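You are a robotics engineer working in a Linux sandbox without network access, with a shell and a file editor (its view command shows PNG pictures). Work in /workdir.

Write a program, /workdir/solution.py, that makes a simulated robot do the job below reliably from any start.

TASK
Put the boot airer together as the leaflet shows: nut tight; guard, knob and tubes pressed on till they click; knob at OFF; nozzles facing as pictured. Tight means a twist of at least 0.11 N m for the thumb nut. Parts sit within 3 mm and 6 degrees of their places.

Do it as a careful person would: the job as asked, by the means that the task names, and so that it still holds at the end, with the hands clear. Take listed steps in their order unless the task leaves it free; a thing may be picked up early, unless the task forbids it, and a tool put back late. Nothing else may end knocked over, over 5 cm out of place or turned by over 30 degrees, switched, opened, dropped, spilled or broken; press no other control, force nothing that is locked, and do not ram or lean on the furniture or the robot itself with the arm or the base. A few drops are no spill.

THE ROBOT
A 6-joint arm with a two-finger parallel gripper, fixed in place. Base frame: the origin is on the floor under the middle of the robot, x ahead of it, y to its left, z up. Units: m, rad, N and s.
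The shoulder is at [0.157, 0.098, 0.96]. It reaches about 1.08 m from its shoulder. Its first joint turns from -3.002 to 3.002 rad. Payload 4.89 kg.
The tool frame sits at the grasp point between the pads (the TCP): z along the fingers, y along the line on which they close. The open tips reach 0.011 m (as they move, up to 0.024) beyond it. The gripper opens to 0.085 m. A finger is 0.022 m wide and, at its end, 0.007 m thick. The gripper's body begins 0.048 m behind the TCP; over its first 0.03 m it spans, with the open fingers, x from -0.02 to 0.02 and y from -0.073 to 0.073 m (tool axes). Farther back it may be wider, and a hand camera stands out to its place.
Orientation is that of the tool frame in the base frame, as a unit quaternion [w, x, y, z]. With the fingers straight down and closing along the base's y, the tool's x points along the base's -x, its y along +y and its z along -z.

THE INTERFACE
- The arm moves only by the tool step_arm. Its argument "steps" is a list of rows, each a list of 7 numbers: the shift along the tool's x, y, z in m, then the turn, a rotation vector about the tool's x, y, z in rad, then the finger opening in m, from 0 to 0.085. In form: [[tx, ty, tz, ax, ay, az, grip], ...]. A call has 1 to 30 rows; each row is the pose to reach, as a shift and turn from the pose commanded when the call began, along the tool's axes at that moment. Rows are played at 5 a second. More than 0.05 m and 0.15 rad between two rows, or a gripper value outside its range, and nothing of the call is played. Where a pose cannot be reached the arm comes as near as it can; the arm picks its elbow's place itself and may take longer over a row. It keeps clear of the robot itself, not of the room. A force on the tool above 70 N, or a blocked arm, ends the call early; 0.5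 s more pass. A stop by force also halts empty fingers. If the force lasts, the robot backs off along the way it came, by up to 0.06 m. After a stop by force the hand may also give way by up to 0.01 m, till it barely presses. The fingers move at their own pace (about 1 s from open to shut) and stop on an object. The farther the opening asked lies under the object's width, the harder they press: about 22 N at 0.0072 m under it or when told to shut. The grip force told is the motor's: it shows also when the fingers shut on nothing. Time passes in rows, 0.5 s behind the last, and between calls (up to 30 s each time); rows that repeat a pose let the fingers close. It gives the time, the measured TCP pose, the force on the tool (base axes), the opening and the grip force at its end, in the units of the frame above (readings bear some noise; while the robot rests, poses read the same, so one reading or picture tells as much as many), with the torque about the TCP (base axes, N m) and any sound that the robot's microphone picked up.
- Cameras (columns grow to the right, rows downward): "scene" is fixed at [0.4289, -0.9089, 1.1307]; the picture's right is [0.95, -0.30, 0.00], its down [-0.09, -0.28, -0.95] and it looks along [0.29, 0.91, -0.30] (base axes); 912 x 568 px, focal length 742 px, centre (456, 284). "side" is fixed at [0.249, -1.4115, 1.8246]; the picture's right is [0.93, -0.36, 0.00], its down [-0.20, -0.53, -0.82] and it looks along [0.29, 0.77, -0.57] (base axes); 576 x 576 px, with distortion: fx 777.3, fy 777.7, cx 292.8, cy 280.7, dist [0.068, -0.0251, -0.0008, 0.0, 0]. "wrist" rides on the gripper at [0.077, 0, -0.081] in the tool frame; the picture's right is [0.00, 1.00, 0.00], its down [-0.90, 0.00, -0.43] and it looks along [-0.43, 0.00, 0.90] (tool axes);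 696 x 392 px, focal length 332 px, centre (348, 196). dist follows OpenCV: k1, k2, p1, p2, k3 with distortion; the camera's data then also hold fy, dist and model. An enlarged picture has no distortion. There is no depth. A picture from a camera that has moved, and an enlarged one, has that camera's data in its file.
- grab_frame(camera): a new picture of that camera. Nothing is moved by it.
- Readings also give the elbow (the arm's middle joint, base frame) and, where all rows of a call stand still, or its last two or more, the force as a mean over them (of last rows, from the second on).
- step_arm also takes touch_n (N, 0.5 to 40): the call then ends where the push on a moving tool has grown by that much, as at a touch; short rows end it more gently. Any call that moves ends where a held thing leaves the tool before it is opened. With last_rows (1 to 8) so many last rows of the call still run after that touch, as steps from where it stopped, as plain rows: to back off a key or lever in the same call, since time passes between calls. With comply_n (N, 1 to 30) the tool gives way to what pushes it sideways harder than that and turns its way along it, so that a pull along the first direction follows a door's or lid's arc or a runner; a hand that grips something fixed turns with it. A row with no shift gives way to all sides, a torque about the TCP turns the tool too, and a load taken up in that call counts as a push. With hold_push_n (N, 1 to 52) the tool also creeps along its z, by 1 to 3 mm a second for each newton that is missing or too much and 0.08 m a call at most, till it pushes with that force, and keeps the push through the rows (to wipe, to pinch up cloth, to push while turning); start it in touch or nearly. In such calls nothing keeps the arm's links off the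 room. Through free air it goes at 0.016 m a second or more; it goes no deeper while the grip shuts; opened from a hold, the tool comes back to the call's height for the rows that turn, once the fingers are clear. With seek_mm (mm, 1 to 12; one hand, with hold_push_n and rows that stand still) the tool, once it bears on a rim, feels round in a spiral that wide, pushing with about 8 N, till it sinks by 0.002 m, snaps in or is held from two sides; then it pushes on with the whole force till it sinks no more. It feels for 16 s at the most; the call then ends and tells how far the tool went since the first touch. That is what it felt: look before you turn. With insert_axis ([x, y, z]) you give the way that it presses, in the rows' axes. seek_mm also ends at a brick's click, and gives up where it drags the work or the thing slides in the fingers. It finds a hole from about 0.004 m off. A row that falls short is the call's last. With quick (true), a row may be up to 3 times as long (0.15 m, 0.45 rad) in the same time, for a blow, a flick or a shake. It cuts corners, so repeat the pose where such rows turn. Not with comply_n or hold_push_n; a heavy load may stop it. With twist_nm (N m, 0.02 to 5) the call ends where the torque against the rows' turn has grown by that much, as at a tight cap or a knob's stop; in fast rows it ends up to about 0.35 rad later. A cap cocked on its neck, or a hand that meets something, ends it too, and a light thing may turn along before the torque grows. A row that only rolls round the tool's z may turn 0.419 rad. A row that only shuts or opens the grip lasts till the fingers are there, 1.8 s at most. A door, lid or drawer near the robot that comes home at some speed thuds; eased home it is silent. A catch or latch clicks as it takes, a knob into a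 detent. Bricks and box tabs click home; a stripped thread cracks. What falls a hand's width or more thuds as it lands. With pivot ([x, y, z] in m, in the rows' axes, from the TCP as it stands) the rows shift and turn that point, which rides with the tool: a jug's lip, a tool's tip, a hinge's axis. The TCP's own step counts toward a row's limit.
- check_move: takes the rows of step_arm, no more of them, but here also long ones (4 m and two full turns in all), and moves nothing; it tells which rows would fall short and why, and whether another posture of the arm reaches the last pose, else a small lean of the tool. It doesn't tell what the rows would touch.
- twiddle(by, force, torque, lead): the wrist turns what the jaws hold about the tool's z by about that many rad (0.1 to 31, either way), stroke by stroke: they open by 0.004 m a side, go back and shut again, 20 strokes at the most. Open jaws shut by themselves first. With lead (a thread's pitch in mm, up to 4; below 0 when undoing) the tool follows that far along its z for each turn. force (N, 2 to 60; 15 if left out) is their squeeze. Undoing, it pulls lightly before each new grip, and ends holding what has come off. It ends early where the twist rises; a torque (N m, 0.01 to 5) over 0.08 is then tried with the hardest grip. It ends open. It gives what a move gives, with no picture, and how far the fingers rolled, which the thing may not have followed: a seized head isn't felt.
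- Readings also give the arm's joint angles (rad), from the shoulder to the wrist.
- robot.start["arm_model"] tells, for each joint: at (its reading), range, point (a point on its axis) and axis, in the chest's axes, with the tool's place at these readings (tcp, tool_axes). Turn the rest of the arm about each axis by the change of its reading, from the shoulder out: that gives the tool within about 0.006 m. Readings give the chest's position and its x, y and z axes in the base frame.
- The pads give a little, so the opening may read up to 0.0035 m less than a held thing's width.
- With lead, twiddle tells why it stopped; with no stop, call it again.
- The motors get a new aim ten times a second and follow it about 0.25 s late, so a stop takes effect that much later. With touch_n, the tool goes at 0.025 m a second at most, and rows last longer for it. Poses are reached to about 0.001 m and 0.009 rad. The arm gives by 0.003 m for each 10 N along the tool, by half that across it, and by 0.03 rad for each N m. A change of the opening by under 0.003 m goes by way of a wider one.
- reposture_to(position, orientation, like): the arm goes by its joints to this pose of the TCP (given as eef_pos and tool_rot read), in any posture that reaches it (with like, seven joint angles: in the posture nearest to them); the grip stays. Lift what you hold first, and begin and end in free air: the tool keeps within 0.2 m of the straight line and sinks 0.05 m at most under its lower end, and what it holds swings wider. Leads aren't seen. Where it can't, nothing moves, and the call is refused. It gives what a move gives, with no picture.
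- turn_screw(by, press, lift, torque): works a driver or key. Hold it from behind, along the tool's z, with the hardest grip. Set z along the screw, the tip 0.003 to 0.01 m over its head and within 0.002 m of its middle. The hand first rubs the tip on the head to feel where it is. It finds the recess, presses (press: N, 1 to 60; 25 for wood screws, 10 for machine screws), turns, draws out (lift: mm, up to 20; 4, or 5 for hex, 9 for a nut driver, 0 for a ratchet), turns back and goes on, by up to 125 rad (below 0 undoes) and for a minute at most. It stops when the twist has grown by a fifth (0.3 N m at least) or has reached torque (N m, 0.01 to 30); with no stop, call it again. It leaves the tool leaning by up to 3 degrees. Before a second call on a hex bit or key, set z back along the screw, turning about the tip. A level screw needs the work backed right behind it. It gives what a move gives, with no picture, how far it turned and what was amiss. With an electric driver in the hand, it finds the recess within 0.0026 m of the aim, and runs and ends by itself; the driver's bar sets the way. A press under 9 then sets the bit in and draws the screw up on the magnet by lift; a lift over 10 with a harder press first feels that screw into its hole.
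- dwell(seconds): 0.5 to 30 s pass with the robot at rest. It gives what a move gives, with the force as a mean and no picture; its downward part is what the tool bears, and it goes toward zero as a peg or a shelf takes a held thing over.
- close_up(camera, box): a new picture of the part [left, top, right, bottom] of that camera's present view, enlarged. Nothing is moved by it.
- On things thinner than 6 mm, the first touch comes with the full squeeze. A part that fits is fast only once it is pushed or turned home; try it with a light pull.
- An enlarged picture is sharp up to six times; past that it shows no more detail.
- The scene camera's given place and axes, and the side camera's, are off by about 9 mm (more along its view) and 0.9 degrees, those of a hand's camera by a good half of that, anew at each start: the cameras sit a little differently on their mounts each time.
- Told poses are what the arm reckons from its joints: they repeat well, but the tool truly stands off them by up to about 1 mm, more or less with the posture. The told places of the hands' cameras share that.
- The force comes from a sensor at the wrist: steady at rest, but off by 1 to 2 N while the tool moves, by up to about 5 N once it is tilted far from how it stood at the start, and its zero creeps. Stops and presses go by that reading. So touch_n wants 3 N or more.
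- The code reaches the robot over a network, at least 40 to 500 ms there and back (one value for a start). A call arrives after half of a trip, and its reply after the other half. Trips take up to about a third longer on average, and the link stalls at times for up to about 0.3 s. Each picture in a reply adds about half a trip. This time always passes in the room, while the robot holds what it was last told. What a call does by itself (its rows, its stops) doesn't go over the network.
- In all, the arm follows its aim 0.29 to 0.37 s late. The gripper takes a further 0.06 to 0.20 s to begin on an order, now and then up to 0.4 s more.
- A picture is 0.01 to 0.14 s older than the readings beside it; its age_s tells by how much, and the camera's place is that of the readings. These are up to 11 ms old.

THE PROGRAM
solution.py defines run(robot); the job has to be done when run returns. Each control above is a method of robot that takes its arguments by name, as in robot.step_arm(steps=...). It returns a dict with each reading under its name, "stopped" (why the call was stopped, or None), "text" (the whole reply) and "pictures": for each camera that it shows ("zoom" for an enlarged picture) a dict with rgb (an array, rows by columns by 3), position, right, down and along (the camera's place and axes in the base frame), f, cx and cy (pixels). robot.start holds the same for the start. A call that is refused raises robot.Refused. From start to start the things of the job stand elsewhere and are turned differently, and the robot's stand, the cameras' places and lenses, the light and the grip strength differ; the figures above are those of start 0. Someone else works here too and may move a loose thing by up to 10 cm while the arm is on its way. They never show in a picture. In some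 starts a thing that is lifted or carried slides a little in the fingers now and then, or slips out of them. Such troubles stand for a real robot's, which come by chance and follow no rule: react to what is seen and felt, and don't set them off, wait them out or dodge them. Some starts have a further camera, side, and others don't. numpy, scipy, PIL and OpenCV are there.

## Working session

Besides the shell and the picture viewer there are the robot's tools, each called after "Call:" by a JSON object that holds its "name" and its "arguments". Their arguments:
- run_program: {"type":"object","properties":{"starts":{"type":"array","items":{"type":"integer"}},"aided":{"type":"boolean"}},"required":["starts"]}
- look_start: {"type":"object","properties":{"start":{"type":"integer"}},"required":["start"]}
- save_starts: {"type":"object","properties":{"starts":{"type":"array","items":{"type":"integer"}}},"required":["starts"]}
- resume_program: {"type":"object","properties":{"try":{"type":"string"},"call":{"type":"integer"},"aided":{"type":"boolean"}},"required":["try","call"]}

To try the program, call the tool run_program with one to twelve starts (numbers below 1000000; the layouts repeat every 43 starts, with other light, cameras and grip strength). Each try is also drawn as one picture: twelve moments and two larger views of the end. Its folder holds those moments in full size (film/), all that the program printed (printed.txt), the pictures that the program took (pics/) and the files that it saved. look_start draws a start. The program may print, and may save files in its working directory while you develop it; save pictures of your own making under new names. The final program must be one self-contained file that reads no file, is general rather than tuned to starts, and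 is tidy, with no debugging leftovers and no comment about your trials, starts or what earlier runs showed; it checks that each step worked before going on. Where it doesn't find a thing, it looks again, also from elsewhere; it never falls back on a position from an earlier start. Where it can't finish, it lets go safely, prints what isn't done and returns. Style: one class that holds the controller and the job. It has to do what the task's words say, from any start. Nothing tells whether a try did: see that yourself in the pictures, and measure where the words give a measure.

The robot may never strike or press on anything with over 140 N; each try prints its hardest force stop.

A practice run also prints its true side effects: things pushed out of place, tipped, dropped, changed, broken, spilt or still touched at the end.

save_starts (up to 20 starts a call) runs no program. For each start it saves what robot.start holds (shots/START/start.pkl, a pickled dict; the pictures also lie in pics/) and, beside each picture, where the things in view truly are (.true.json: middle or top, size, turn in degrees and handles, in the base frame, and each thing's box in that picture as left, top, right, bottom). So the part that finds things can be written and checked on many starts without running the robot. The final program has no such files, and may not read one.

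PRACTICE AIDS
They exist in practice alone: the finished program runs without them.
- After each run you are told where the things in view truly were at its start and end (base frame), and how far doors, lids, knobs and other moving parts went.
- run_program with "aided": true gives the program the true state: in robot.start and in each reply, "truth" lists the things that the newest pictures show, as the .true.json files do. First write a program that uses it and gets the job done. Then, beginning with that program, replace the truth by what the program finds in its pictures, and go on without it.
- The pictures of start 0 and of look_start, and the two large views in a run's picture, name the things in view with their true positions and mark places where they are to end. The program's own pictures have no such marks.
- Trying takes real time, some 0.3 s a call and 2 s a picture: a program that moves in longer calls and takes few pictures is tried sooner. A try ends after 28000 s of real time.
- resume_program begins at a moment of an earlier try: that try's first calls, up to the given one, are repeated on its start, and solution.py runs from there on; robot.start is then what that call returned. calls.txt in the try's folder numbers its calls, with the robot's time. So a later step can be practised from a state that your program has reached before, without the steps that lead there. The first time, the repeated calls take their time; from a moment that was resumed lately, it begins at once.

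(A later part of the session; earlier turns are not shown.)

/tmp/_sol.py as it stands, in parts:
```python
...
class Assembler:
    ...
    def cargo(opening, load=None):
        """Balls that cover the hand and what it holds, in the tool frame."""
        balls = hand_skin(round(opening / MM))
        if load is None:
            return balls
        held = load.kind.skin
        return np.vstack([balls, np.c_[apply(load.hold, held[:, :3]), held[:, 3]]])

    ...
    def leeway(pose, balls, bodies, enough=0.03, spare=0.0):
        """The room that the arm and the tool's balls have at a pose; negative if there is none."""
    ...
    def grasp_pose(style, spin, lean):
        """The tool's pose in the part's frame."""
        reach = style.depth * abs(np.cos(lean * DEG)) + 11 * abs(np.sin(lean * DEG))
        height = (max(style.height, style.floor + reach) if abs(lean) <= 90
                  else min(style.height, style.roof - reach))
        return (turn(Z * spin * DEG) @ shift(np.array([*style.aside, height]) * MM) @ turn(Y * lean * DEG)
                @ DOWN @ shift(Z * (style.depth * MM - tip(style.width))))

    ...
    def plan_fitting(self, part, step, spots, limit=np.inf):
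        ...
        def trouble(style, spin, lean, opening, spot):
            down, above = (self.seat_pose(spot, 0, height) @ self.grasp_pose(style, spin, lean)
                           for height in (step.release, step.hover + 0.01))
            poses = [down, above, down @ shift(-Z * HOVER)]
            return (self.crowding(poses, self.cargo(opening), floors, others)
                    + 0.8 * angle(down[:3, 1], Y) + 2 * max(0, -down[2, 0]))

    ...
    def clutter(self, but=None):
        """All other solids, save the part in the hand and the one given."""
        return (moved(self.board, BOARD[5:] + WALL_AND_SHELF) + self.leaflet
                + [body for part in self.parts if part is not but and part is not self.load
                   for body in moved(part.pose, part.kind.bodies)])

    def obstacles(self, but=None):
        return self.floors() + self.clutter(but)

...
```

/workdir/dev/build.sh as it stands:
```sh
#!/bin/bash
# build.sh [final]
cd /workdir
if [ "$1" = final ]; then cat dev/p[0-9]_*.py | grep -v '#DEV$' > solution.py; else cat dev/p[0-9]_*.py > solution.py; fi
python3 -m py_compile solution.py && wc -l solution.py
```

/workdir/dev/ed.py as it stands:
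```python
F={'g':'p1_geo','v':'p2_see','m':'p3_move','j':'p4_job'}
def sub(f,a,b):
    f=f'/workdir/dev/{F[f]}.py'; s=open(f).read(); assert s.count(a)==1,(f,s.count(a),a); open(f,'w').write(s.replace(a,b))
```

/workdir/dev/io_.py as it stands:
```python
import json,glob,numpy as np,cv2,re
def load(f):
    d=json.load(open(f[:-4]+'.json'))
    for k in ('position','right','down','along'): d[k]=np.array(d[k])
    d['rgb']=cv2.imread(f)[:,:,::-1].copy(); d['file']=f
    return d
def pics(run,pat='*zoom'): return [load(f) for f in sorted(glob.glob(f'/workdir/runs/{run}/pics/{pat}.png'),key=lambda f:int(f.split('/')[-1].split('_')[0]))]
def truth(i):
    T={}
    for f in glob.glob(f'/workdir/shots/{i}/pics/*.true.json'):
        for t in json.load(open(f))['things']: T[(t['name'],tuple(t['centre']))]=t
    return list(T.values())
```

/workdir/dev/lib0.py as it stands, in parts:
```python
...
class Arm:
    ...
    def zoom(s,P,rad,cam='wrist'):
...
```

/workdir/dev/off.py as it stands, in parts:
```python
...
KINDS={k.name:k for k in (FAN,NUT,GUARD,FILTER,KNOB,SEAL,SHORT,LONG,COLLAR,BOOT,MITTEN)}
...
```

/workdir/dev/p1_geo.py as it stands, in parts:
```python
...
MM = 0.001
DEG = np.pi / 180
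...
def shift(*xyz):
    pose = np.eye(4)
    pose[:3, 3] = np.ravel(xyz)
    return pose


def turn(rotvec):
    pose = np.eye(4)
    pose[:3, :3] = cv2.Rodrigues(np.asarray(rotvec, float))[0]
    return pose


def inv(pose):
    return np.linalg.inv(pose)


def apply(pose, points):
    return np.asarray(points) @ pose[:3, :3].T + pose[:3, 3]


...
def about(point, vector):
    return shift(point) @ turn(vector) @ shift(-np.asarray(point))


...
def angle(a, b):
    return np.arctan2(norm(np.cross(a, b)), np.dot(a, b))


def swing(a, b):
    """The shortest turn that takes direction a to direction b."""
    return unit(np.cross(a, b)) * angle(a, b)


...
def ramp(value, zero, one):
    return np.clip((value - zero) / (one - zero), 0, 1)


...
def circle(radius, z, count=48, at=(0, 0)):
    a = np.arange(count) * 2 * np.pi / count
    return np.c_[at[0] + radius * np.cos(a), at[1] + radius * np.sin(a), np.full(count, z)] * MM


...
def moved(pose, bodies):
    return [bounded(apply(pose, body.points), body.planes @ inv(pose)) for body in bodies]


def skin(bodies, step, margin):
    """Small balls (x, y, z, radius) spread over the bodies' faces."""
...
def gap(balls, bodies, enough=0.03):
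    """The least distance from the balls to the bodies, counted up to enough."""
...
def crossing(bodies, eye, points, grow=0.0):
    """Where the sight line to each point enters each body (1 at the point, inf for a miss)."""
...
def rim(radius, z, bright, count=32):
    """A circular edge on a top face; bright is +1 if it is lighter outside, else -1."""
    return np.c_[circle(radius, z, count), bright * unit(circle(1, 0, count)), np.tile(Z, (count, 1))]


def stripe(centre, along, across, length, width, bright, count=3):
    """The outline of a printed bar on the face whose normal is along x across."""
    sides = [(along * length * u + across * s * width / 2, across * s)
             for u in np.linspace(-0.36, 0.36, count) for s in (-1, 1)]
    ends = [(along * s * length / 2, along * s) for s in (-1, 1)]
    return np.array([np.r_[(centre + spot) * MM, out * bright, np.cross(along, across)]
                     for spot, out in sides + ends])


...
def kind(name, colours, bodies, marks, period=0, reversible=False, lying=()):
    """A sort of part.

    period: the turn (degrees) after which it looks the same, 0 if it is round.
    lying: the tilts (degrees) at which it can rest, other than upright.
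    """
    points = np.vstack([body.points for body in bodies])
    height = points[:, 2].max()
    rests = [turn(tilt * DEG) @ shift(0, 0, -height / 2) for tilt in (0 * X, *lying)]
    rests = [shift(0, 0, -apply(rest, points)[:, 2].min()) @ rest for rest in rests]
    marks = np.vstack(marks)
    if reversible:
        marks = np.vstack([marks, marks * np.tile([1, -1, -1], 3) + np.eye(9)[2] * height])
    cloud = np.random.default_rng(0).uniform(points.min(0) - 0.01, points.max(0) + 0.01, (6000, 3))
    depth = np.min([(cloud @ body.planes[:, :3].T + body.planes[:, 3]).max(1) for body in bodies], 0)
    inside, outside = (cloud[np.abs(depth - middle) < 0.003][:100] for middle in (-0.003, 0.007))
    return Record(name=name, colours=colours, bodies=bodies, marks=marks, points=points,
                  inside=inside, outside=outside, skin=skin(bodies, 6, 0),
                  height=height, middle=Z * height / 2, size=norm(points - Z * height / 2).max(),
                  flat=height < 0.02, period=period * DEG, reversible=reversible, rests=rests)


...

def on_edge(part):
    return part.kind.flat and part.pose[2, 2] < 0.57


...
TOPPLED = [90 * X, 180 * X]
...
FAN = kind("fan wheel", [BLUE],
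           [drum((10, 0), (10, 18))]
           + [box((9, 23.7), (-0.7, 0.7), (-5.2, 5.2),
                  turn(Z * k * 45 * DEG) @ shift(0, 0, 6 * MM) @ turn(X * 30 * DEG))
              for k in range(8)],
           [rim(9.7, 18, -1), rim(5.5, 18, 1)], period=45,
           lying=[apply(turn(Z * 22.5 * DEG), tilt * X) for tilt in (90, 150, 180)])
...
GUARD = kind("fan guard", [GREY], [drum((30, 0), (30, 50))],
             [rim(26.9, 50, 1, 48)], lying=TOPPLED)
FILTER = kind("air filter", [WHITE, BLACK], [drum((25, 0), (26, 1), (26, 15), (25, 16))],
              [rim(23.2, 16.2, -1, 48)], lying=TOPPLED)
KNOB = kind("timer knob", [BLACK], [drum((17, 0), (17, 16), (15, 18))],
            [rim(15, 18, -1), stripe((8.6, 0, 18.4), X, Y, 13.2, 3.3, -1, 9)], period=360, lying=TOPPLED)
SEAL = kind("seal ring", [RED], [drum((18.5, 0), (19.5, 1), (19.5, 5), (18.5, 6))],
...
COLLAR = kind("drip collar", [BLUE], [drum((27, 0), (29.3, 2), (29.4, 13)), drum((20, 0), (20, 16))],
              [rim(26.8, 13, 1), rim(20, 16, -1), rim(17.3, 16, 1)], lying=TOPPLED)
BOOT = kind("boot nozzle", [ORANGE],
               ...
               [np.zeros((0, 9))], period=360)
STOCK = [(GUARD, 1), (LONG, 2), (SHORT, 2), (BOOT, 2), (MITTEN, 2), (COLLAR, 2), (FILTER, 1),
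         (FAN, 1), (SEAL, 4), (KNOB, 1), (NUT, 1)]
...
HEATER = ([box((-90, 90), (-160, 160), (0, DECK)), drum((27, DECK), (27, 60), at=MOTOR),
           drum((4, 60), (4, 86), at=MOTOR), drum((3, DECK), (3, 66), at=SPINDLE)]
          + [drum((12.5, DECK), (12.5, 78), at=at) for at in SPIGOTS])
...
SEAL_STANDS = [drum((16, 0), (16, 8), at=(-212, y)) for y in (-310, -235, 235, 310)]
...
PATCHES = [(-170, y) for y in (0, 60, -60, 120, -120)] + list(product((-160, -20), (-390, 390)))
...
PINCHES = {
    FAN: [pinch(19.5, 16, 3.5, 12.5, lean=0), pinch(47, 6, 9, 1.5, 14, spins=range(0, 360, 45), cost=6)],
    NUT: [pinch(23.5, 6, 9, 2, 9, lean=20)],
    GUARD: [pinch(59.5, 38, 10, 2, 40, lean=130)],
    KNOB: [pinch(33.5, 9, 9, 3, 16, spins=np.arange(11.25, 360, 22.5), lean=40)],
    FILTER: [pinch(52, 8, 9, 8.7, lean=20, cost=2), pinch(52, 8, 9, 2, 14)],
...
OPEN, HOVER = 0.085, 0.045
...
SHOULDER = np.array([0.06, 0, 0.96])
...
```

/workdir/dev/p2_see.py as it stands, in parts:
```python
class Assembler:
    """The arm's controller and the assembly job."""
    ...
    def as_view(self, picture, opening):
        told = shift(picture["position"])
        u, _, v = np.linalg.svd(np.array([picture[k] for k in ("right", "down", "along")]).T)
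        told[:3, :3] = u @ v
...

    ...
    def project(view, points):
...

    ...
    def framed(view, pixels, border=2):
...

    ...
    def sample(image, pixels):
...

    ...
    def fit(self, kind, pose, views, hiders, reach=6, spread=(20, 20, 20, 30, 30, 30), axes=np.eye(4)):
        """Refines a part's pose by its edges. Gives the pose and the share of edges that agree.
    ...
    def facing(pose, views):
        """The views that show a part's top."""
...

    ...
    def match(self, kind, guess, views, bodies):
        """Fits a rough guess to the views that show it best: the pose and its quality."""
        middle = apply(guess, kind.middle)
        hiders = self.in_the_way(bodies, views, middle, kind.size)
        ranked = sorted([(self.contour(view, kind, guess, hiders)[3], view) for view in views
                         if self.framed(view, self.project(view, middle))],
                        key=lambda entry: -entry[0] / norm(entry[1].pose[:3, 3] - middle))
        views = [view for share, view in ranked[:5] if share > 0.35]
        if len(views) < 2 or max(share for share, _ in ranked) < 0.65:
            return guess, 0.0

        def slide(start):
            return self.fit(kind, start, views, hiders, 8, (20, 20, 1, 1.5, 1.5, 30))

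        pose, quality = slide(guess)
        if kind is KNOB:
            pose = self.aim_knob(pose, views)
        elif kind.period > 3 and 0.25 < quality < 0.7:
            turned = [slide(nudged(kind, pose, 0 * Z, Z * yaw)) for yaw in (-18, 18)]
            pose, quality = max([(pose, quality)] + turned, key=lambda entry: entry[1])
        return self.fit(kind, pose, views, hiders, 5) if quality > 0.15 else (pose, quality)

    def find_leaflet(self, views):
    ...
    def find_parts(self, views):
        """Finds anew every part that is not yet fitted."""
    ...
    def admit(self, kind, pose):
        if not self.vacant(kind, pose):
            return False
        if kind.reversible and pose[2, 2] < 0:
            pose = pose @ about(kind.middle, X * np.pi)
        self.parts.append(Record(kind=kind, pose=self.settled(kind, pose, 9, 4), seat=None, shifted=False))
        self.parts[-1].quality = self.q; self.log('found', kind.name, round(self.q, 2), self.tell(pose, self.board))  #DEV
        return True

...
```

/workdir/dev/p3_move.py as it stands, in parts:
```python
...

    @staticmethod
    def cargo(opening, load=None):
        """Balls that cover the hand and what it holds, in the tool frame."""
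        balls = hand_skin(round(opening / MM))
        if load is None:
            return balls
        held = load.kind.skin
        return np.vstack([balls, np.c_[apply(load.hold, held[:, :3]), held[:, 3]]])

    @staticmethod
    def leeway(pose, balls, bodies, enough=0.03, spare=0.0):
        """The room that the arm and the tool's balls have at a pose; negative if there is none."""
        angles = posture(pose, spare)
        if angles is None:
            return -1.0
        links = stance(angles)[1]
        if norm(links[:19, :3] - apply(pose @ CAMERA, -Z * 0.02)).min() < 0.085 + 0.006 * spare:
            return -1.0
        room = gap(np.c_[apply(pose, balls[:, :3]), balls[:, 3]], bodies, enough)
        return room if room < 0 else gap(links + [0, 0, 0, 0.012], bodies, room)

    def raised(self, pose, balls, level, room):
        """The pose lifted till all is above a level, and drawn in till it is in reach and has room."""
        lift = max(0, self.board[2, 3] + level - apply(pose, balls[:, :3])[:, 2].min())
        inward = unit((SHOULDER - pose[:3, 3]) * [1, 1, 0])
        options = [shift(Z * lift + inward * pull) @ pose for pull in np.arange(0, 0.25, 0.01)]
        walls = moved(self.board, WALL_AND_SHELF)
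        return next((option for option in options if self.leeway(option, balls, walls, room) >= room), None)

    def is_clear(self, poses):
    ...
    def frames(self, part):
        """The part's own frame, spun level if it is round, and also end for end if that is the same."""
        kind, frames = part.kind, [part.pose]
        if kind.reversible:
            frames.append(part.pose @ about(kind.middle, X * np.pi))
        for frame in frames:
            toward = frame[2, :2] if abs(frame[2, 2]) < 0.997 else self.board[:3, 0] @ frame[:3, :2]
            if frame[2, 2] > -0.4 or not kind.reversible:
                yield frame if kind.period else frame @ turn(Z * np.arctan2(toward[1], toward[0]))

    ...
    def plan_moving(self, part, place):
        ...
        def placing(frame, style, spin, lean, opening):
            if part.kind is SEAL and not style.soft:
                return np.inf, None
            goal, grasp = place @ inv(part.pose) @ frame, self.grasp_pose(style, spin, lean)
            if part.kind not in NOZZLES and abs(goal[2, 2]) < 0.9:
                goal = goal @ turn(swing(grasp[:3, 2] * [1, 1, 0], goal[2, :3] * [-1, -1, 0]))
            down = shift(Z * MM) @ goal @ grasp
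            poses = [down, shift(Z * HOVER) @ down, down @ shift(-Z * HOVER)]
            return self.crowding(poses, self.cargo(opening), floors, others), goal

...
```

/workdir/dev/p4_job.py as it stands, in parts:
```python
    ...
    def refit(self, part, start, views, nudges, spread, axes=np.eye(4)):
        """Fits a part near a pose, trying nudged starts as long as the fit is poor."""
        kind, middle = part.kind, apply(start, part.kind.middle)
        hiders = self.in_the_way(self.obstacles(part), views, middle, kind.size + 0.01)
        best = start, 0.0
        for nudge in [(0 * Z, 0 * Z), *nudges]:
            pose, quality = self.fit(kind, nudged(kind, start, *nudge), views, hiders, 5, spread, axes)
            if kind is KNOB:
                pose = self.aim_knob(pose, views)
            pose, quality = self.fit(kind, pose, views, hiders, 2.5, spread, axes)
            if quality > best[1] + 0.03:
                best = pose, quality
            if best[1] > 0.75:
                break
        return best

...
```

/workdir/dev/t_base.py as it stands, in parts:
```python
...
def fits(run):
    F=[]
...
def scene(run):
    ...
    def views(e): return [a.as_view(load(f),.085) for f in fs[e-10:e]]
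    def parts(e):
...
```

```bash
cd /workdir; export OMP_NUM_THREADS=1; python3 - <<'E'
exec(open('/workdir/dev/ed.py').read())
sub('m','''            poses = [down, above, down @ shift(-Z * HOVER)]
''','''            if self.leeway(down, self.cargo(style.width), others, 0) < -2 * MM:
                return np.inf
            poses = [down, above, down @ shift(-Z * HOVER)]
''')
E
cat > /tmp/t.py <<'E'
exec(open('/workdir/dev/off.py').read())
# lowest point of the hand under the part's lowest point, for pick lean and release tilt
for kind in (FAN,KNOB,FILTER,COLLAR):
    st=PINCHES[kind][-1]; balls=Assembler.cargo(st.width+.014)
    for lean in (130,140,150,-130,-140,-150):
        g=Assembler.grasp_pose(st,0,lean); row=[]
        for tilt in (180,90,70,60,50):
            P=min((turn(Y*s*tilt*DEG) for s in (1,-1)),key=lambda P:(P@g)[2,2])
            row.append(f"{tilt}:{(apply(P@g,balls[:,:3])[:,2]-balls[:,3]).min()/MM-apply(P,kind.points)[:,2].min()/MM:.0f}({angle((P@g)[:3,2],-Z)/DEG:.0f})")
        print(kind.name,lean,*row)
E
python3 /tmp/t.py
```

```text
fan wheel 130 180:-1(50) 90:11(40) 70:8(60) 60:-9(70) 50:-30(80)
fan wheel 140 180:5(40) 90:10(50) 70:-7(70) 60:-27(80) 50:-48(90)
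fan wheel 150 180:6(30) 90:10(60) 70:-25(80) 60:-45(90) 50:-70(100)
fan wheel -130 180:5(50) 90:11(40) 70:-19(60) 60:-45(70) 50:-72(80)
fan wheel -140 180:5(40) 90:5(50) 70:-43(70) 60:-69(80) 50:-94(90)
fan wheel -150 180:6(30) 90:-17(60) 70:-67(80) 60:-91(90) 50:-113(100)
timer knob 130 180:-2(50) 90:4(40) 70:3(60) 60:-12(70) 50:-33(80)
timer knob 140 180:3(40) 90:3(50) 70:-11(70) 60:-31(80) 50:-51(90)
timer knob 150 180:3(30) 90:3(60) 70:-30(80) 60:-49(90) 50:-74(100)
timer knob -130 180:2(50) 90:4(40) 70:-23(60) 60:-48(70) 50:-75(80)
timer knob -140 180:3(40) 90:-1(50) 70:-47(70) 60:-73(80) 50:-97(90)
timer knob -150 180:3(30) 90:-23(60) 70:-72(80) 60:-96(90) 50:-117(100)
air filter 130 180:-3(50) 90:14(40) 70:11(60) 60:-7(70) 50:-28(80)
air filter 140 180:4(40) 90:13(50) 70:-5(70) 60:-25(80) 50:-46(90)
air filter 150 180:4(30) 90:13(60) 70:-23(80) 60:-43(90) 50:-68(100)
air filter -130 180:3(50) 90:14(40) 70:-17(60) 60:-43(70) 50:-70(80)
air filter -140 180:4(40) 90:6(50) 70:-41(70) 60:-68(80) 50:-93(90)
air filter -150 180:4(30) 90:-15(60) 70:-65(80) 60:-89(90) 50:-111(100)
drip collar 130 180:-4(50) 90:17(40) 70:14(60) 60:-5(70) 50:-27(80)
drip collar 140 180:4(40) 90:17(50) 70:-2(70) 60:-23(80) 50:-44(90)
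drip collar 150 180:4(30) 90:16(60) 70:-21(80) 60:-40(90) 50:-66(100)
drip collar -130 180:3(50) 90:17(40) 70:-15(60) 60:-41(70) 50:-69(80)
drip collar -140 180:4(40) 90:9(50) 70:-39(70) 60:-65(80) 50:-91(90)
drip collar -150 180:4(30) 90:-12(60) 70:-63(80) 60:-87(90) 50:-109(100)
```

```bash
cd /workdir; export OMP_NUM_THREADS=1; python3 - <<'E'
exec(open('/workdir/dev/ed.py').read())
s=open('dev/p3_move.py').read()
s=s[:s.index('    @staticmethod\n    def attitudes')]+'''    @staticmethod
    def attitudes(part):
        """How a part may be set down, the best first: poses, each with the gap left under it (mm).

        A flat part falls upright from a slant; any other that is upside down goes on its side first.
        """
        kind, axis = part.kind, part.pose[:3, 2]
        upright = turn(swing(axis, Z)) @ part.pose
        if axis[2] > 0.57:
            return [(upright, 0)]
        if axis[2] > -0.4:
            return [(upright, 0), (turn(X * 40 * DEG), 0)] if kind.flat else [(part.pose, 0)]
        slants = [(turn(X * tilt * DEG), drop) for tilt, drop in ((60, 33), (70, 12), (70, 33)) if kind.flat]
        return slants + [(rest, 0) for rest in kind.rests if abs(rest[1, 2]) > 0.9]

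    def free_places(self, part):
        """Poses for a part on clear patches of the board; if it lies, then rather with its top toward the arm."""
        bodies = self.clutter(part) + moved(self.base, HEATER) + moved(self.board, SEAL_STANDS)
        for pose, drop in self.attitudes(part):
            places = []
            for spin, patch in product((0, 50, -50, 100, -100, 150, -150), PATCHES):
                patch = apply(self.board, np.array([*patch, drop]) * MM)
                heading = swing(pose[:3, 2] * [1, 1, 0], (SHOULDER - patch) * [1, 1, 0]) * (pose[2, 2] < 0.9)
                place = shift(patch) @ turn(heading + Z * spin * DEG) @ shift(-apply(pose, part.kind.middle)) @ pose
                place[2, 3] += patch[2] - apply(place, part.kind.points)[:, 2].min()
                balls = np.c_[apply(place, part.kind.skin[:, :3]), part.kind.skin[:, 3]]
                places.append((gap(balls, bodies), place))
            yield from (place for room, place in sorted(places, key=lambda entry: -entry[0]) if room > 0.018)
'''
open('dev/p3_move.py','w').write(s)
E
bash dev/build.sh; for k in 'timer knob' 'air filter' 'drip collar' 'fan wheel'; do V=1 timeout 140 python3 dev/t_rest.py "$k" 5 $([ "$k" = 'fan wheel' ] && echo 3 || echo 2); done
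```

```text
1721 solution.py
   2 r0.87 [ 224.7 -381.5   -0.8] tilt 180.0 yaw 20.5 ['23.7 (0, 191.25, 140, 48) aside', '0.8 (0, 326.25, 0, 48) ((-46, -52), 0)']
   2 r0.77 [ 142.1 -217.7   -0.8] tilt 180.0 yaw -178.1 ['24.0 (0, 281.25, 140, 48) aside', '0.7 (0, 326.25, 0, 48) ((-46, -52), 0)']
   2 r1.07 [240.2 460.5  -0.8] tilt 180.0 yaw -69.3 ['the timer knob cannot be taken']
   noroute load True [0.1837 0.6771 2.1686 0.3393 0.0871 2.8958] [ 0.8332  1.1319  2.6373 -1.0343 -0.8377  2.7255]
      0.145 [array([0.18, 0.55, 1.93, 0.34, 0.09, 2.9 ]), array([ 0.83,  0.9 ,  2.48, -1.03, -0.84,  2.73])]
       [np.float64(0.018), np.float64(0.011), np.float64(-0.004)]
      0.235 [array([0.18, 0.5 , 1.72, 0.34, 0.09, 2.9 ]), array([ 0.83,  0.74,  2.32, -1.03, -0.84,  2.73])]
       [np.float64(0.018), 0.03, np.float64(-0.004)]
      0.325 [array([0.18, 0.49, 1.49, 0.34, 0.09, 2.9 ]), array([ 0.83,  0.61,  2.14, -1.03, -0.84,  2.73])]
       [np.float64(0.018), 0.03, np.float64(-0.004)]
   2 r0.88 [ 58.  270.    9.2] tilt 180.0 yaw -114.1 ['0.0 (0, 0.0, 0, 46) aside', '24.1 (0, 168.75, -150, 48) aside', '17.6 (0, 348.75, 70, 48) aside', 'there is no clear way for the arm']
   2 r0.38 [-228.2  130.6    9.2] tilt 180.0 yaw -18.0 ['24.0 (0, 191.25, 130, 48) aside', '1.0 (0, 326.25, 0, 48) ((-46, -52), 0)']
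timer knob 2 2/2s 2/6s X/4s X/92s 2/2s
   2 r0.87 [ 224.7 -381.5   -1.8] tilt 180.0 yaw 20.5 ['24.7 (1, 180.0, 140, 66) aside', '2.6 (0, 30.0, 0, 66) ((-40, 40), 330)']
   2 r0.77 [ 142.1 -217.7   -1.8] tilt 180.0 yaw -178.1 ['23.6 (1, 180.0, 150, 66) aside', '2.6 (0, 330.0, 0, 66) ((-40, 40), 30)']
   2 r1.07 [240.2 460.5  -1.8] tilt 180.0 yaw -69.3 ['the air filter cannot be taken']
   2 r0.87 [ 224.7 -381.5   -1.8] tilt 180.0 yaw 20.5 ['23.6 (0, 180.0, 140, 72) aside', '0.0 (0, 0.0, 0, 72) ((50, -62), 0)']
   2 r0.77 [ 142.1 -217.7   -1.8] tilt 180.0 yaw -178.1 ['24.3 (0, 45.0, 150, 72) aside', '0.0 (0, 0.0, 0, 72) ((50, -62), 0)']
   2 r1.07 [240.2 460.5  -1.8] tilt 180.0 yaw -69.3 ['the drip collar cannot be taken']
   2 r1.00 [ 207.8 -489.2   -1.8] tilt 180.0 yaw -148.0 ['23.6 (0, 180.0, 140, 72) aside', '0.0 (0, 0.0, 0, 72) ((50, -62), 0)']
   2 r0.51 [-228.2  130.6    8.2] tilt 180.0 yaw -18.0 ['23.9 (0, 180.0, 130, 72) aside', '0.0 (0, 0.0, 0, 72) ((50, -62), 0)']
drip collar 2 2/3s 2/8s X/5s 2/4s 2/9s
   3 r0.87 [ 224.7 -381.5   -0.8] tilt 180.0 yaw 65.5 ['32.6 (1, 225.0, 140, 61) aside', '0.2 (0, 225.0, 0, 34) ((-40, 40), 135)']
   3 r0.77 [ 142.1 -217.7   -0.8] tilt 180.0 yaw -133.1 ['30.3 (1, 180.0, -140, 61) aside', '0.0 (0, 210.0, 0, 34) ((-40, 40), 150)']
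   3 r1.07 [240.2 460.5  -0.8] tilt 180.0 yaw -24.3 ['the fan wheel cannot be taken']
   3 r0.88 [ 58.  270.    9.2] tilt 180.0 yaw -69.1 ['33.1 (1, 180.0, 150, 61) aside', '0.0 (0, 300.0, 0, 34) ((-40, 40), 60)']
   3 r0.38 [-228.2  130.6    9.2] tilt 180.0 yaw 27.0 ['29.9 (1, 270.0, 140, 61) aside', '0.0 (0, 0.0, 0, 46) aside', '22.3 (1, 270.0, 50, 61) aside']
fan wheel 3 2/2s 2/7s X/2s 2/10s X/15s
```

```bash
cd /workdir; export OMP_NUM_THREADS=1; python3 - <<'E'
exec(open('/workdir/dev/ed.py').read())
sub('m','poses = [down, shift(Z * HOVER) @ down, down @ shift(-Z * HOVER)]','poses = [shift(Z * HOVER * n) @ down for n in range(4)] + [down @ shift(-Z * HOVER)]')
sub('g','STOCK = [','''# Spots that tell a top from an underside: rows of light ones, of which one has to match, and dark ones.
TOPS = {GUARD: (circle(2.5, 43, 8)[None], circle(20, 43, 50)),
        FILTER: (circle(17, 16)[None], circle(24.6, 16)),
        KNOB: (np.stack([circle(radius, 18.4, 72) for radius in range(6, 14)], 1), circle(10, 18)),
        COLLAR: (circle(18.6, 16)[None], circle(23.4, 14.5))}
STOCK = [''')
sub('v','''    @staticmethod
    def in_the_way(''','''    def contrasts(self, kind, pose, views, hiders):
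        """For each view with a free sight of a part's top, how much its light spots outshine its dark ones."""
        light, dark = (apply(pose, spots) for spots in TOPS[kind])
        for view in self.facing(pose, views):
            cover = crossing(hiders + moved(view.tool, view.fingers), view.pose[:3, 3], dark).min(1)
            if np.mean((cover > 1) & self.framed(view, self.project(view, dark))) > 0.9:
                high, low = (self.sample(view.rgb, self.project(view, spots)).mean((1, 2)).max() + 5
                             for spots in (light, dark[None]))
                yield high / low

    @staticmethod
    def in_the_way(''')
E
cat > dev/t_top.py <<'E'
__name__='x'
exec(open('/workdir/dev/t_base.py').read())
from collections import defaultdict
R=defaultdict(list)
for run in sorted(glob.glob('/workdir/runs/02[278]_*')):
    r=os.path.basename(run); a,ends,views,parts=scene(r); F=fits(r)
    fs=sorted(glob.glob(f'{run}/pics/*zoom.png'),key=lambda f:int(f.split('/')[-1].split('_')[0]))
    V=views(ends[0]); a.parts=parts(0)
    for p in a.parts:
        if p.kind in TOPS:
            c=list(a.contrasts(p.kind,p.pose,V,a.obstacles(p))); R[p.kind.name,'survey'].append((np.median(c) if c else 99,r))
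    for x in F:
        k=KINDS[x['kind']]
        if k in TOPS and x['quality']>.45:
            V=[a.as_view(load(fs[n-1]),x['width']) for n in x['views']]
            c=list(a.contrasts(k,x['pose'],V,moved(a.base,HEATER[:1])))
            if c: R[k.name,x['tag']+('!' if r=='028_start72' and x['views'][0]>40 else '')].append((np.median(c),f"{r}#{x['views'][-1]}"))
for k in sorted(R):
    v=sorted(R[k]); print(k,len(v),np.percentile([x[0] for x in v],[0,10,50,100]).round(2),[x[1] for x in v[:2]])
E
time python3 dev/t_top.py
```

```text
('air filter', 'hold') 79 [2.74 3.06 3.25 4.06] ['028_start70#35', '027_start88#36']
('air filter', 'inspect') 74 [1.71 2.22 2.52 2.95] ['027_start24#52', '028_start87#33']
('air filter', 'inspect!') 20 [0.84 0.92 1.38 1.67] ['028_start72#49', '028_start72#63']
('air filter', 'seated') 36 [2.07 2.26 2.52 3.2 ] ['028_start70#36', '028_start98#36']
('air filter', 'seated!') 20 [1.42 1.45 1.52 1.62] ['028_start72#47', '028_start72#140']
('air filter', 'survey') 36 [2.23 2.27 2.89 4.04] ['027_start86', '022_start29']
('drip collar', 'hold') 148 [1.8  2.9  4.71 5.15] ['022_start29#108', '022_start29#107']
('drip collar', 'inspect') 140 [2.42 3.46 3.88 5.36] ['027_start64#83', '027_start63#79']
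('drip collar', 'seated') 88 [1.34 1.38 1.46 1.82] ['027_start64#108', '027_start68#83']
('drip collar', 'survey') 72 [2.47 3.11 4.01 5.48] ['028_start87', '028_start87']
('fan guard', 'hold') 39 [1.61 1.67 1.76 1.98] ['028_start89#39', '022_start49#27']
('fan guard', 'inspect') 75 [2.9  3.02 3.12 3.31] ['022_start25#25', '028_start87#25']
('fan guard', 'seated') 36 [3.06 3.18 3.29 3.44] ['022_start20#40', '028_start92#28']
('fan guard', 'survey') 36 [2.14 2.37 2.59 2.94] ['022_start20', '027_start86']
('timer knob', 'hold') 40 [2.61 3.02 3.4  4.17] ['028_start87#31', '022_start25#31']
('timer knob', 'inspect') 74 [2.75 2.91 3.13 4.82] ['027_start24#26', '027_start69#30']
('timer knob', 'seated') 36 [2.69 2.76 2.94 3.85] ['022_start21#32', '022_start20#44']
('timer knob', 'survey') 36 [2.91 3.05 3.38 4.12] ['022_start21', '022_start20']
real	0m26.322s
user	0m22.813s
sys	0m0.820s
```

```bash
cd /workdir; export OMP_NUM_THREADS=1; python3 - <<'E'
exec(open('/workdir/dev/ed.py').read())
sub('g','circle(17, 16)[None]','circle(19.5, 16)[None]')
sub('g','''def on_edge(part):''','''def flipped(kind, pose):
    return pose @ about(kind.middle, X * np.pi)


def on_edge(part):''')
sub('v','pose = pose @ about(kind.middle, X * np.pi)','pose = flipped(kind, pose)')
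sub('m','frames.append(part.pose @ about(kind.middle, X * np.pi))','frames.append(flipped(kind, part.pose))')
sub('g','[rim(9.7, 18, -1), rim(5.5, 18, 1)], period=45,','[rim(9.7, 18, -1), rim(5.5, 18, 1), under(rim(9.7, 0, -1)), under(rim(5.5, 0, 1))], period=45,')
sub('g','[rim(26.9, 50, 1, 48)], lying','[rim(26.9, 50, 1, 48), under(rim(26.9, 0, 1, 48))], lying')
sub('g','''stripe((8.6, 0, 18.4), X, Y, 13.2, 3.3, -1, 9)], period=360''','''stripe((8.6, 0, 18.4), X, Y, 13.2, 3.3, -1, 9), under(rim(4.2, 0, 1))],
            period=360''')
sub('g','rim(17.3, 16, 1)], lying=TOPPLED)','rim(17.3, 16, 1), under(rim(18, 0, 1))], lying=TOPPLED)')
sub('g','''def stripe(''','''def under(marks, height=0):
    """The marks, turned over onto the underside."""
    return marks * np.tile([1, -1, -1], 3) + np.eye(9)[2] * height


def stripe(''')
sub('g','marks = np.vstack([marks, marks * np.tile([1, -1, -1], 3) + np.eye(9)[2] * height])','marks = np.vstack([marks, under(marks, height)])')
sub('v','''    @staticmethod
    def in_the_way(''','''    def right_way_up(self, kind, pose, views, hiders):
        """A factor on a fit's quality: 1 if the part's top and underside look as they should, else 0.5."""
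        if kind not in TOPS:
            return 1.0
        votes = [ramp(value, 1.5, 2) for value in self.contrasts(kind, pose, views, hiders)]
        votes += [ramp(value, 2, 1.5) for value in self.contrasts(kind, flipped(kind, pose), views, hiders)]
        return 0.5 + 0.5 * np.median(votes or [1])

    @staticmethod
    def in_the_way(''')
sub('v','''        return self.fit(kind, pose, views, hiders, 5) if quality > 0.15 else (pose, quality)
''','''        if quality > 0.15:
            pose, quality = self.fit(kind, pose, views, hiders, 5)
        return pose, quality * self.right_way_up(kind, pose, views, hiders)
''')
sub('j','''            if quality > best[1] + 0.03:''','''            if part is not self.load:
                quality *= self.right_way_up(kind, pose, views, hiders)
            if quality > best[1] + 0.03:''')
E
cat > dev/t_over.py <<'E'
"""t_over.py 'run end' ...: all candidates of flat kinds"""
__name__='x'
exec(open('/workdir/dev/t_base.py').read())
for arg in sys.argv[1:]:
    r,e=arg.split(); e=int(e); a,ends,views,parts=scene(r); a.doubt=0; a.suspects=[]; V=views(e); a.parts=parts(e); m=a.match; seen={}
    def match(kind,guess,views,bodies):
        p,q=m(kind,guess,views,bodies)
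        if (kind in TOPS or kind is FAN) and q>.33:
            L=inv(a.base)@p; c=apply(L,kind.middle)/MM
            seen.setdefault(kind.name,{})[(*(c/4).round(),round(angle(L[:3,2],Z)/DEG/10))]=f"({c[0]:.0f},{c[1]:.0f},{c[2]:.0f}) t{angle(L[:3,2],Z)/DEG:.0f} q{q:.2f}"+(''.join(f" {n}{np.round(list(a.contrasts(kind,P,views,bodies)),1)}" for n,P in (('T',p),('U',flipped(kind,p)))) if kind in TOPS and os.environ.get('V') else '')
        return p,q
    a.match=match; t=time.time(); a.find_parts(V); print(arg,f'{time.time()-t:.0f}s')
    for k,v in seen.items(): print('  ',k,'|'.join(v.values()),'=>',[round(angle(p.pose[:3,2],Z)/DEG) for p in a.parts if p.kind.name==k])
E
V=1 python3 dev/t_over.py "029_start70 56" "029_start70 90" "029_start72 51" "029_start72 74" "028_start72 44" "029_start72 16" "029_start93 16"
```

```text
029_start70 56 24s
   fan guard (-235,49,28) t86 q0.47 T[] U[]|(-233,48,31) t92 q0.59 T[0.9] U[0.6]|(-233,53,24) t176 q0.34 T[] U[1.3 1.  1.1]|(-234,48,29) t173 q0.40 T[] U[1.1 1.  1.2] => [92]
   drip collar (-118,273,8) t0 q0.94 T[4.9 3.9 4. ] U[]|(-20,397,29) t85 q0.87 T[2.6] U[] => [0, 85]
   fan wheel (-184,-402,15) t1 q0.74|(-184,-402,10) t179 q0.90 => [179]
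   timer knob (-170,120,16) t90 q0.84 T[5.9] U[] => [90]
029_start70 90 35s
   fan guard (-253,42,25) t0 q0.49 T[0.3 2.4 0.6] U[]|(-255,44,30) t96 q0.40 T[] U[]|(-254,43,30) t83 q0.40 T[] U[]|(-253,42,25) t180 q0.97 T[] U[0.3 2.3 0.5] => [180]
   drip collar (-12,383,9) t2 q0.36 T[1. 1. 1. 1. 1.] U[]|(-118,273,8) t1 q0.95 T[5.3 4.1 4.4] U[]|(-12,383,9) t178 q0.90 T[] U[1. 1. 1. 1. 1.] => [0, 178]
   fan wheel (-184,-402,9) t3 q0.54|(-184,-402,10) t179 q0.87 => [179]
   timer knob (-177,120,11) t1 q0.35 T[1. 1. 1. 1.] U[]|(-174,122,10) t84 q0.49 T[] U[]|(-177,120,9) t179 q0.90 T[] U[1. 1. 1. 1.] => [179]
029_start72 51 40s
   fan guard (-137,-86,25) t0 q0.74 T[2.2 2.4 2.3 2. ] U[]|(-137,-86,25) t180 q0.38 T[] U[2.2 2.4 2.3 2. ]|(-137,-86,25) t180 q0.37 T[] U[2.2 2.4 2.3 2. ] => [0]
   drip collar (-131,65,8) t1 q0.91 T[3.5 3.  2.9] U[]|(-237,402,30) t85 q0.55 T[1.6] U[]|(-236,403,31) t95 q0.73 T[] U[1.4] => [0, 95]
   air filter (-164,-167,8) t2 q0.46 T[2.5 2.5 2.4] U[] => [0]
   fan wheel (-179,-276,14) t4 q0.63|(-179,-276,9) t179 q0.79 => [179]
   timer knob (-160,394,15) t90 q0.34 T[1.6 1.8] U[]|(-158,400,10) t152 q0.36 T[] U[2.  1.6 1.7] => []
029_start72 74 45s
   fan guard (-137,-86,25) t0 q0.73 T[2.2 2.4 2.3 2. ] U[]|(-137,-86,25) t180 q0.37 T[] U[2.2 2.4 2.3 2. ] => [0]
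   drip collar (-131,65,8) t1 q0.92 T[3.3 3.  2.9] U[]|(-237,402,30) t85 q0.58 T[1.7] U[]|(-236,403,31) t96 q0.74 T[] U[1.5] => [0, 96]
   fan wheel (-180,-276,14) t4 q0.62|(-179,-276,10) t179 q0.78 => [178]
   timer knob (-160,394,15) t90 q0.40 T[1.8] U[]|(-159,399,13) t160 q0.37 T[] U[2.  1.7 1.5] => []
028_start72 44 20s
   drip collar (86,-350,8) t1 q0.95 T[2.7 3.3 2.8 2.3 2.2] U[]|(-235,397,8) t2 q0.97 T[4.4 3.9] U[] => [0, 0]
   air filter (-40,41,97) t4 q0.60 T[] U[] => [4]
029_start72 16 26s
   fan guard (-188,-69,25) t0 q0.85 T[2.3 2.4 2.3 2. ] U[] => [0]
   drip collar (86,-350,8) t1 q0.95 T[2.9 3.2 2.8 2.5 2.4] U[]|(-235,397,9) t3 q0.96 T[5.  4.1] U[] => [0, 0]
   air filter (-164,-167,8) t2 q0.47 T[2.4 2.5 2.4 2.3] U[] => [0]
   fan wheel (-252,69,9) t1 q0.74|(-216,398,14) t89 q0.43|(-252,68,6) t171 q0.50|(-252,69,3) t179 q0.60 => [0]
   timer knob (-270,-93,4) t22 q0.58 T[3.4 3.8 3.6 3.6] U[]|(-270,-92,6) t84 q0.42 T[2.7 2.8] U[1.6] => [22]
029_start93 16 21s
   fan guard (-161,-37,25) t0 q0.90 T[2.6 2.7 2.4] U[] => [0]
   drip collar (-32,433,8) t1 q0.97 T[3.9 3.6 4.3 3.3] U[]|(-218,-469,3) t12 q0.99 T[4.3 3.5] U[] => [0, 12]
   air filter (-204,-163,8) t1 q0.65 T[3.1 3.1 3.2 3.2] U[] => [0]
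   fan wheel (-132,244,8) t0 q0.83 => [0]
   timer knob (-57,-377,9) t1 q0.76 T[3.1 3.4 3.9 3. ] U[]|(-57,-377,8) t81 q0.42 T[] U[]|(-57,-377,10) t87 q0.41 T[3.3 2. ] U[] => [0]
```

```bash
cd /workdir && ls dev && wc -l dev/p[0-9]_*.py && cat dev/build.sh && ls runs | tail -30
```

```text
build.sh
cock.py
e1.py
ed.py
fake.py
hook_flip.py
hook_off.py
hook_phase.py
io_.py
lg.sh
lib0.py
miss.py
mkworlds.py
mont.py
off.py
p1_geo.py
p2_see.py
p3_move.py
p4_job.py
phase.py
phase2.py
qual.py
rows.sh
seals.py
shape.py
shots.py
t_base.py
t_far.py
t_find.py
t_job.py
t_over.py
t_plan.py
t_rest.py
t_surveys.py
t_top.py
tries.py
v1
v2
v3
v4
v5
v6
v6b
v7
worlds.pkl
worlds2.pkl
x_head.py
  478 dev/p1_geo.py
  445 dev/p2_see.py
  277 dev/p3_move.py
  558 dev/p4_job.py
 1758 total
#!/bin/bash
# build.sh [final]
cd /workdir
if [ "$1" = final ]; then cat dev/p[0-9]_*.py | grep -v '#DEV$' > solution.py; else cat dev/p[0-9]_*.py > solution.py; fi
python3 -m py_compile solution.py && wc -l solution.py
025_start29
026_start29
027_start22
027_start24
027_start27
027_start29
027_start63
027_start64
027_start66
027_start68
027_start69
027_start71
027_start86
027_start88
028_start104
028_start22
028_start65
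028_start67
028_start70
028_start72
028_start87
028_start89
028_start91
028_start92
028_start93
028_start98
029_start70
029_start72
029_start91
029_start93
```

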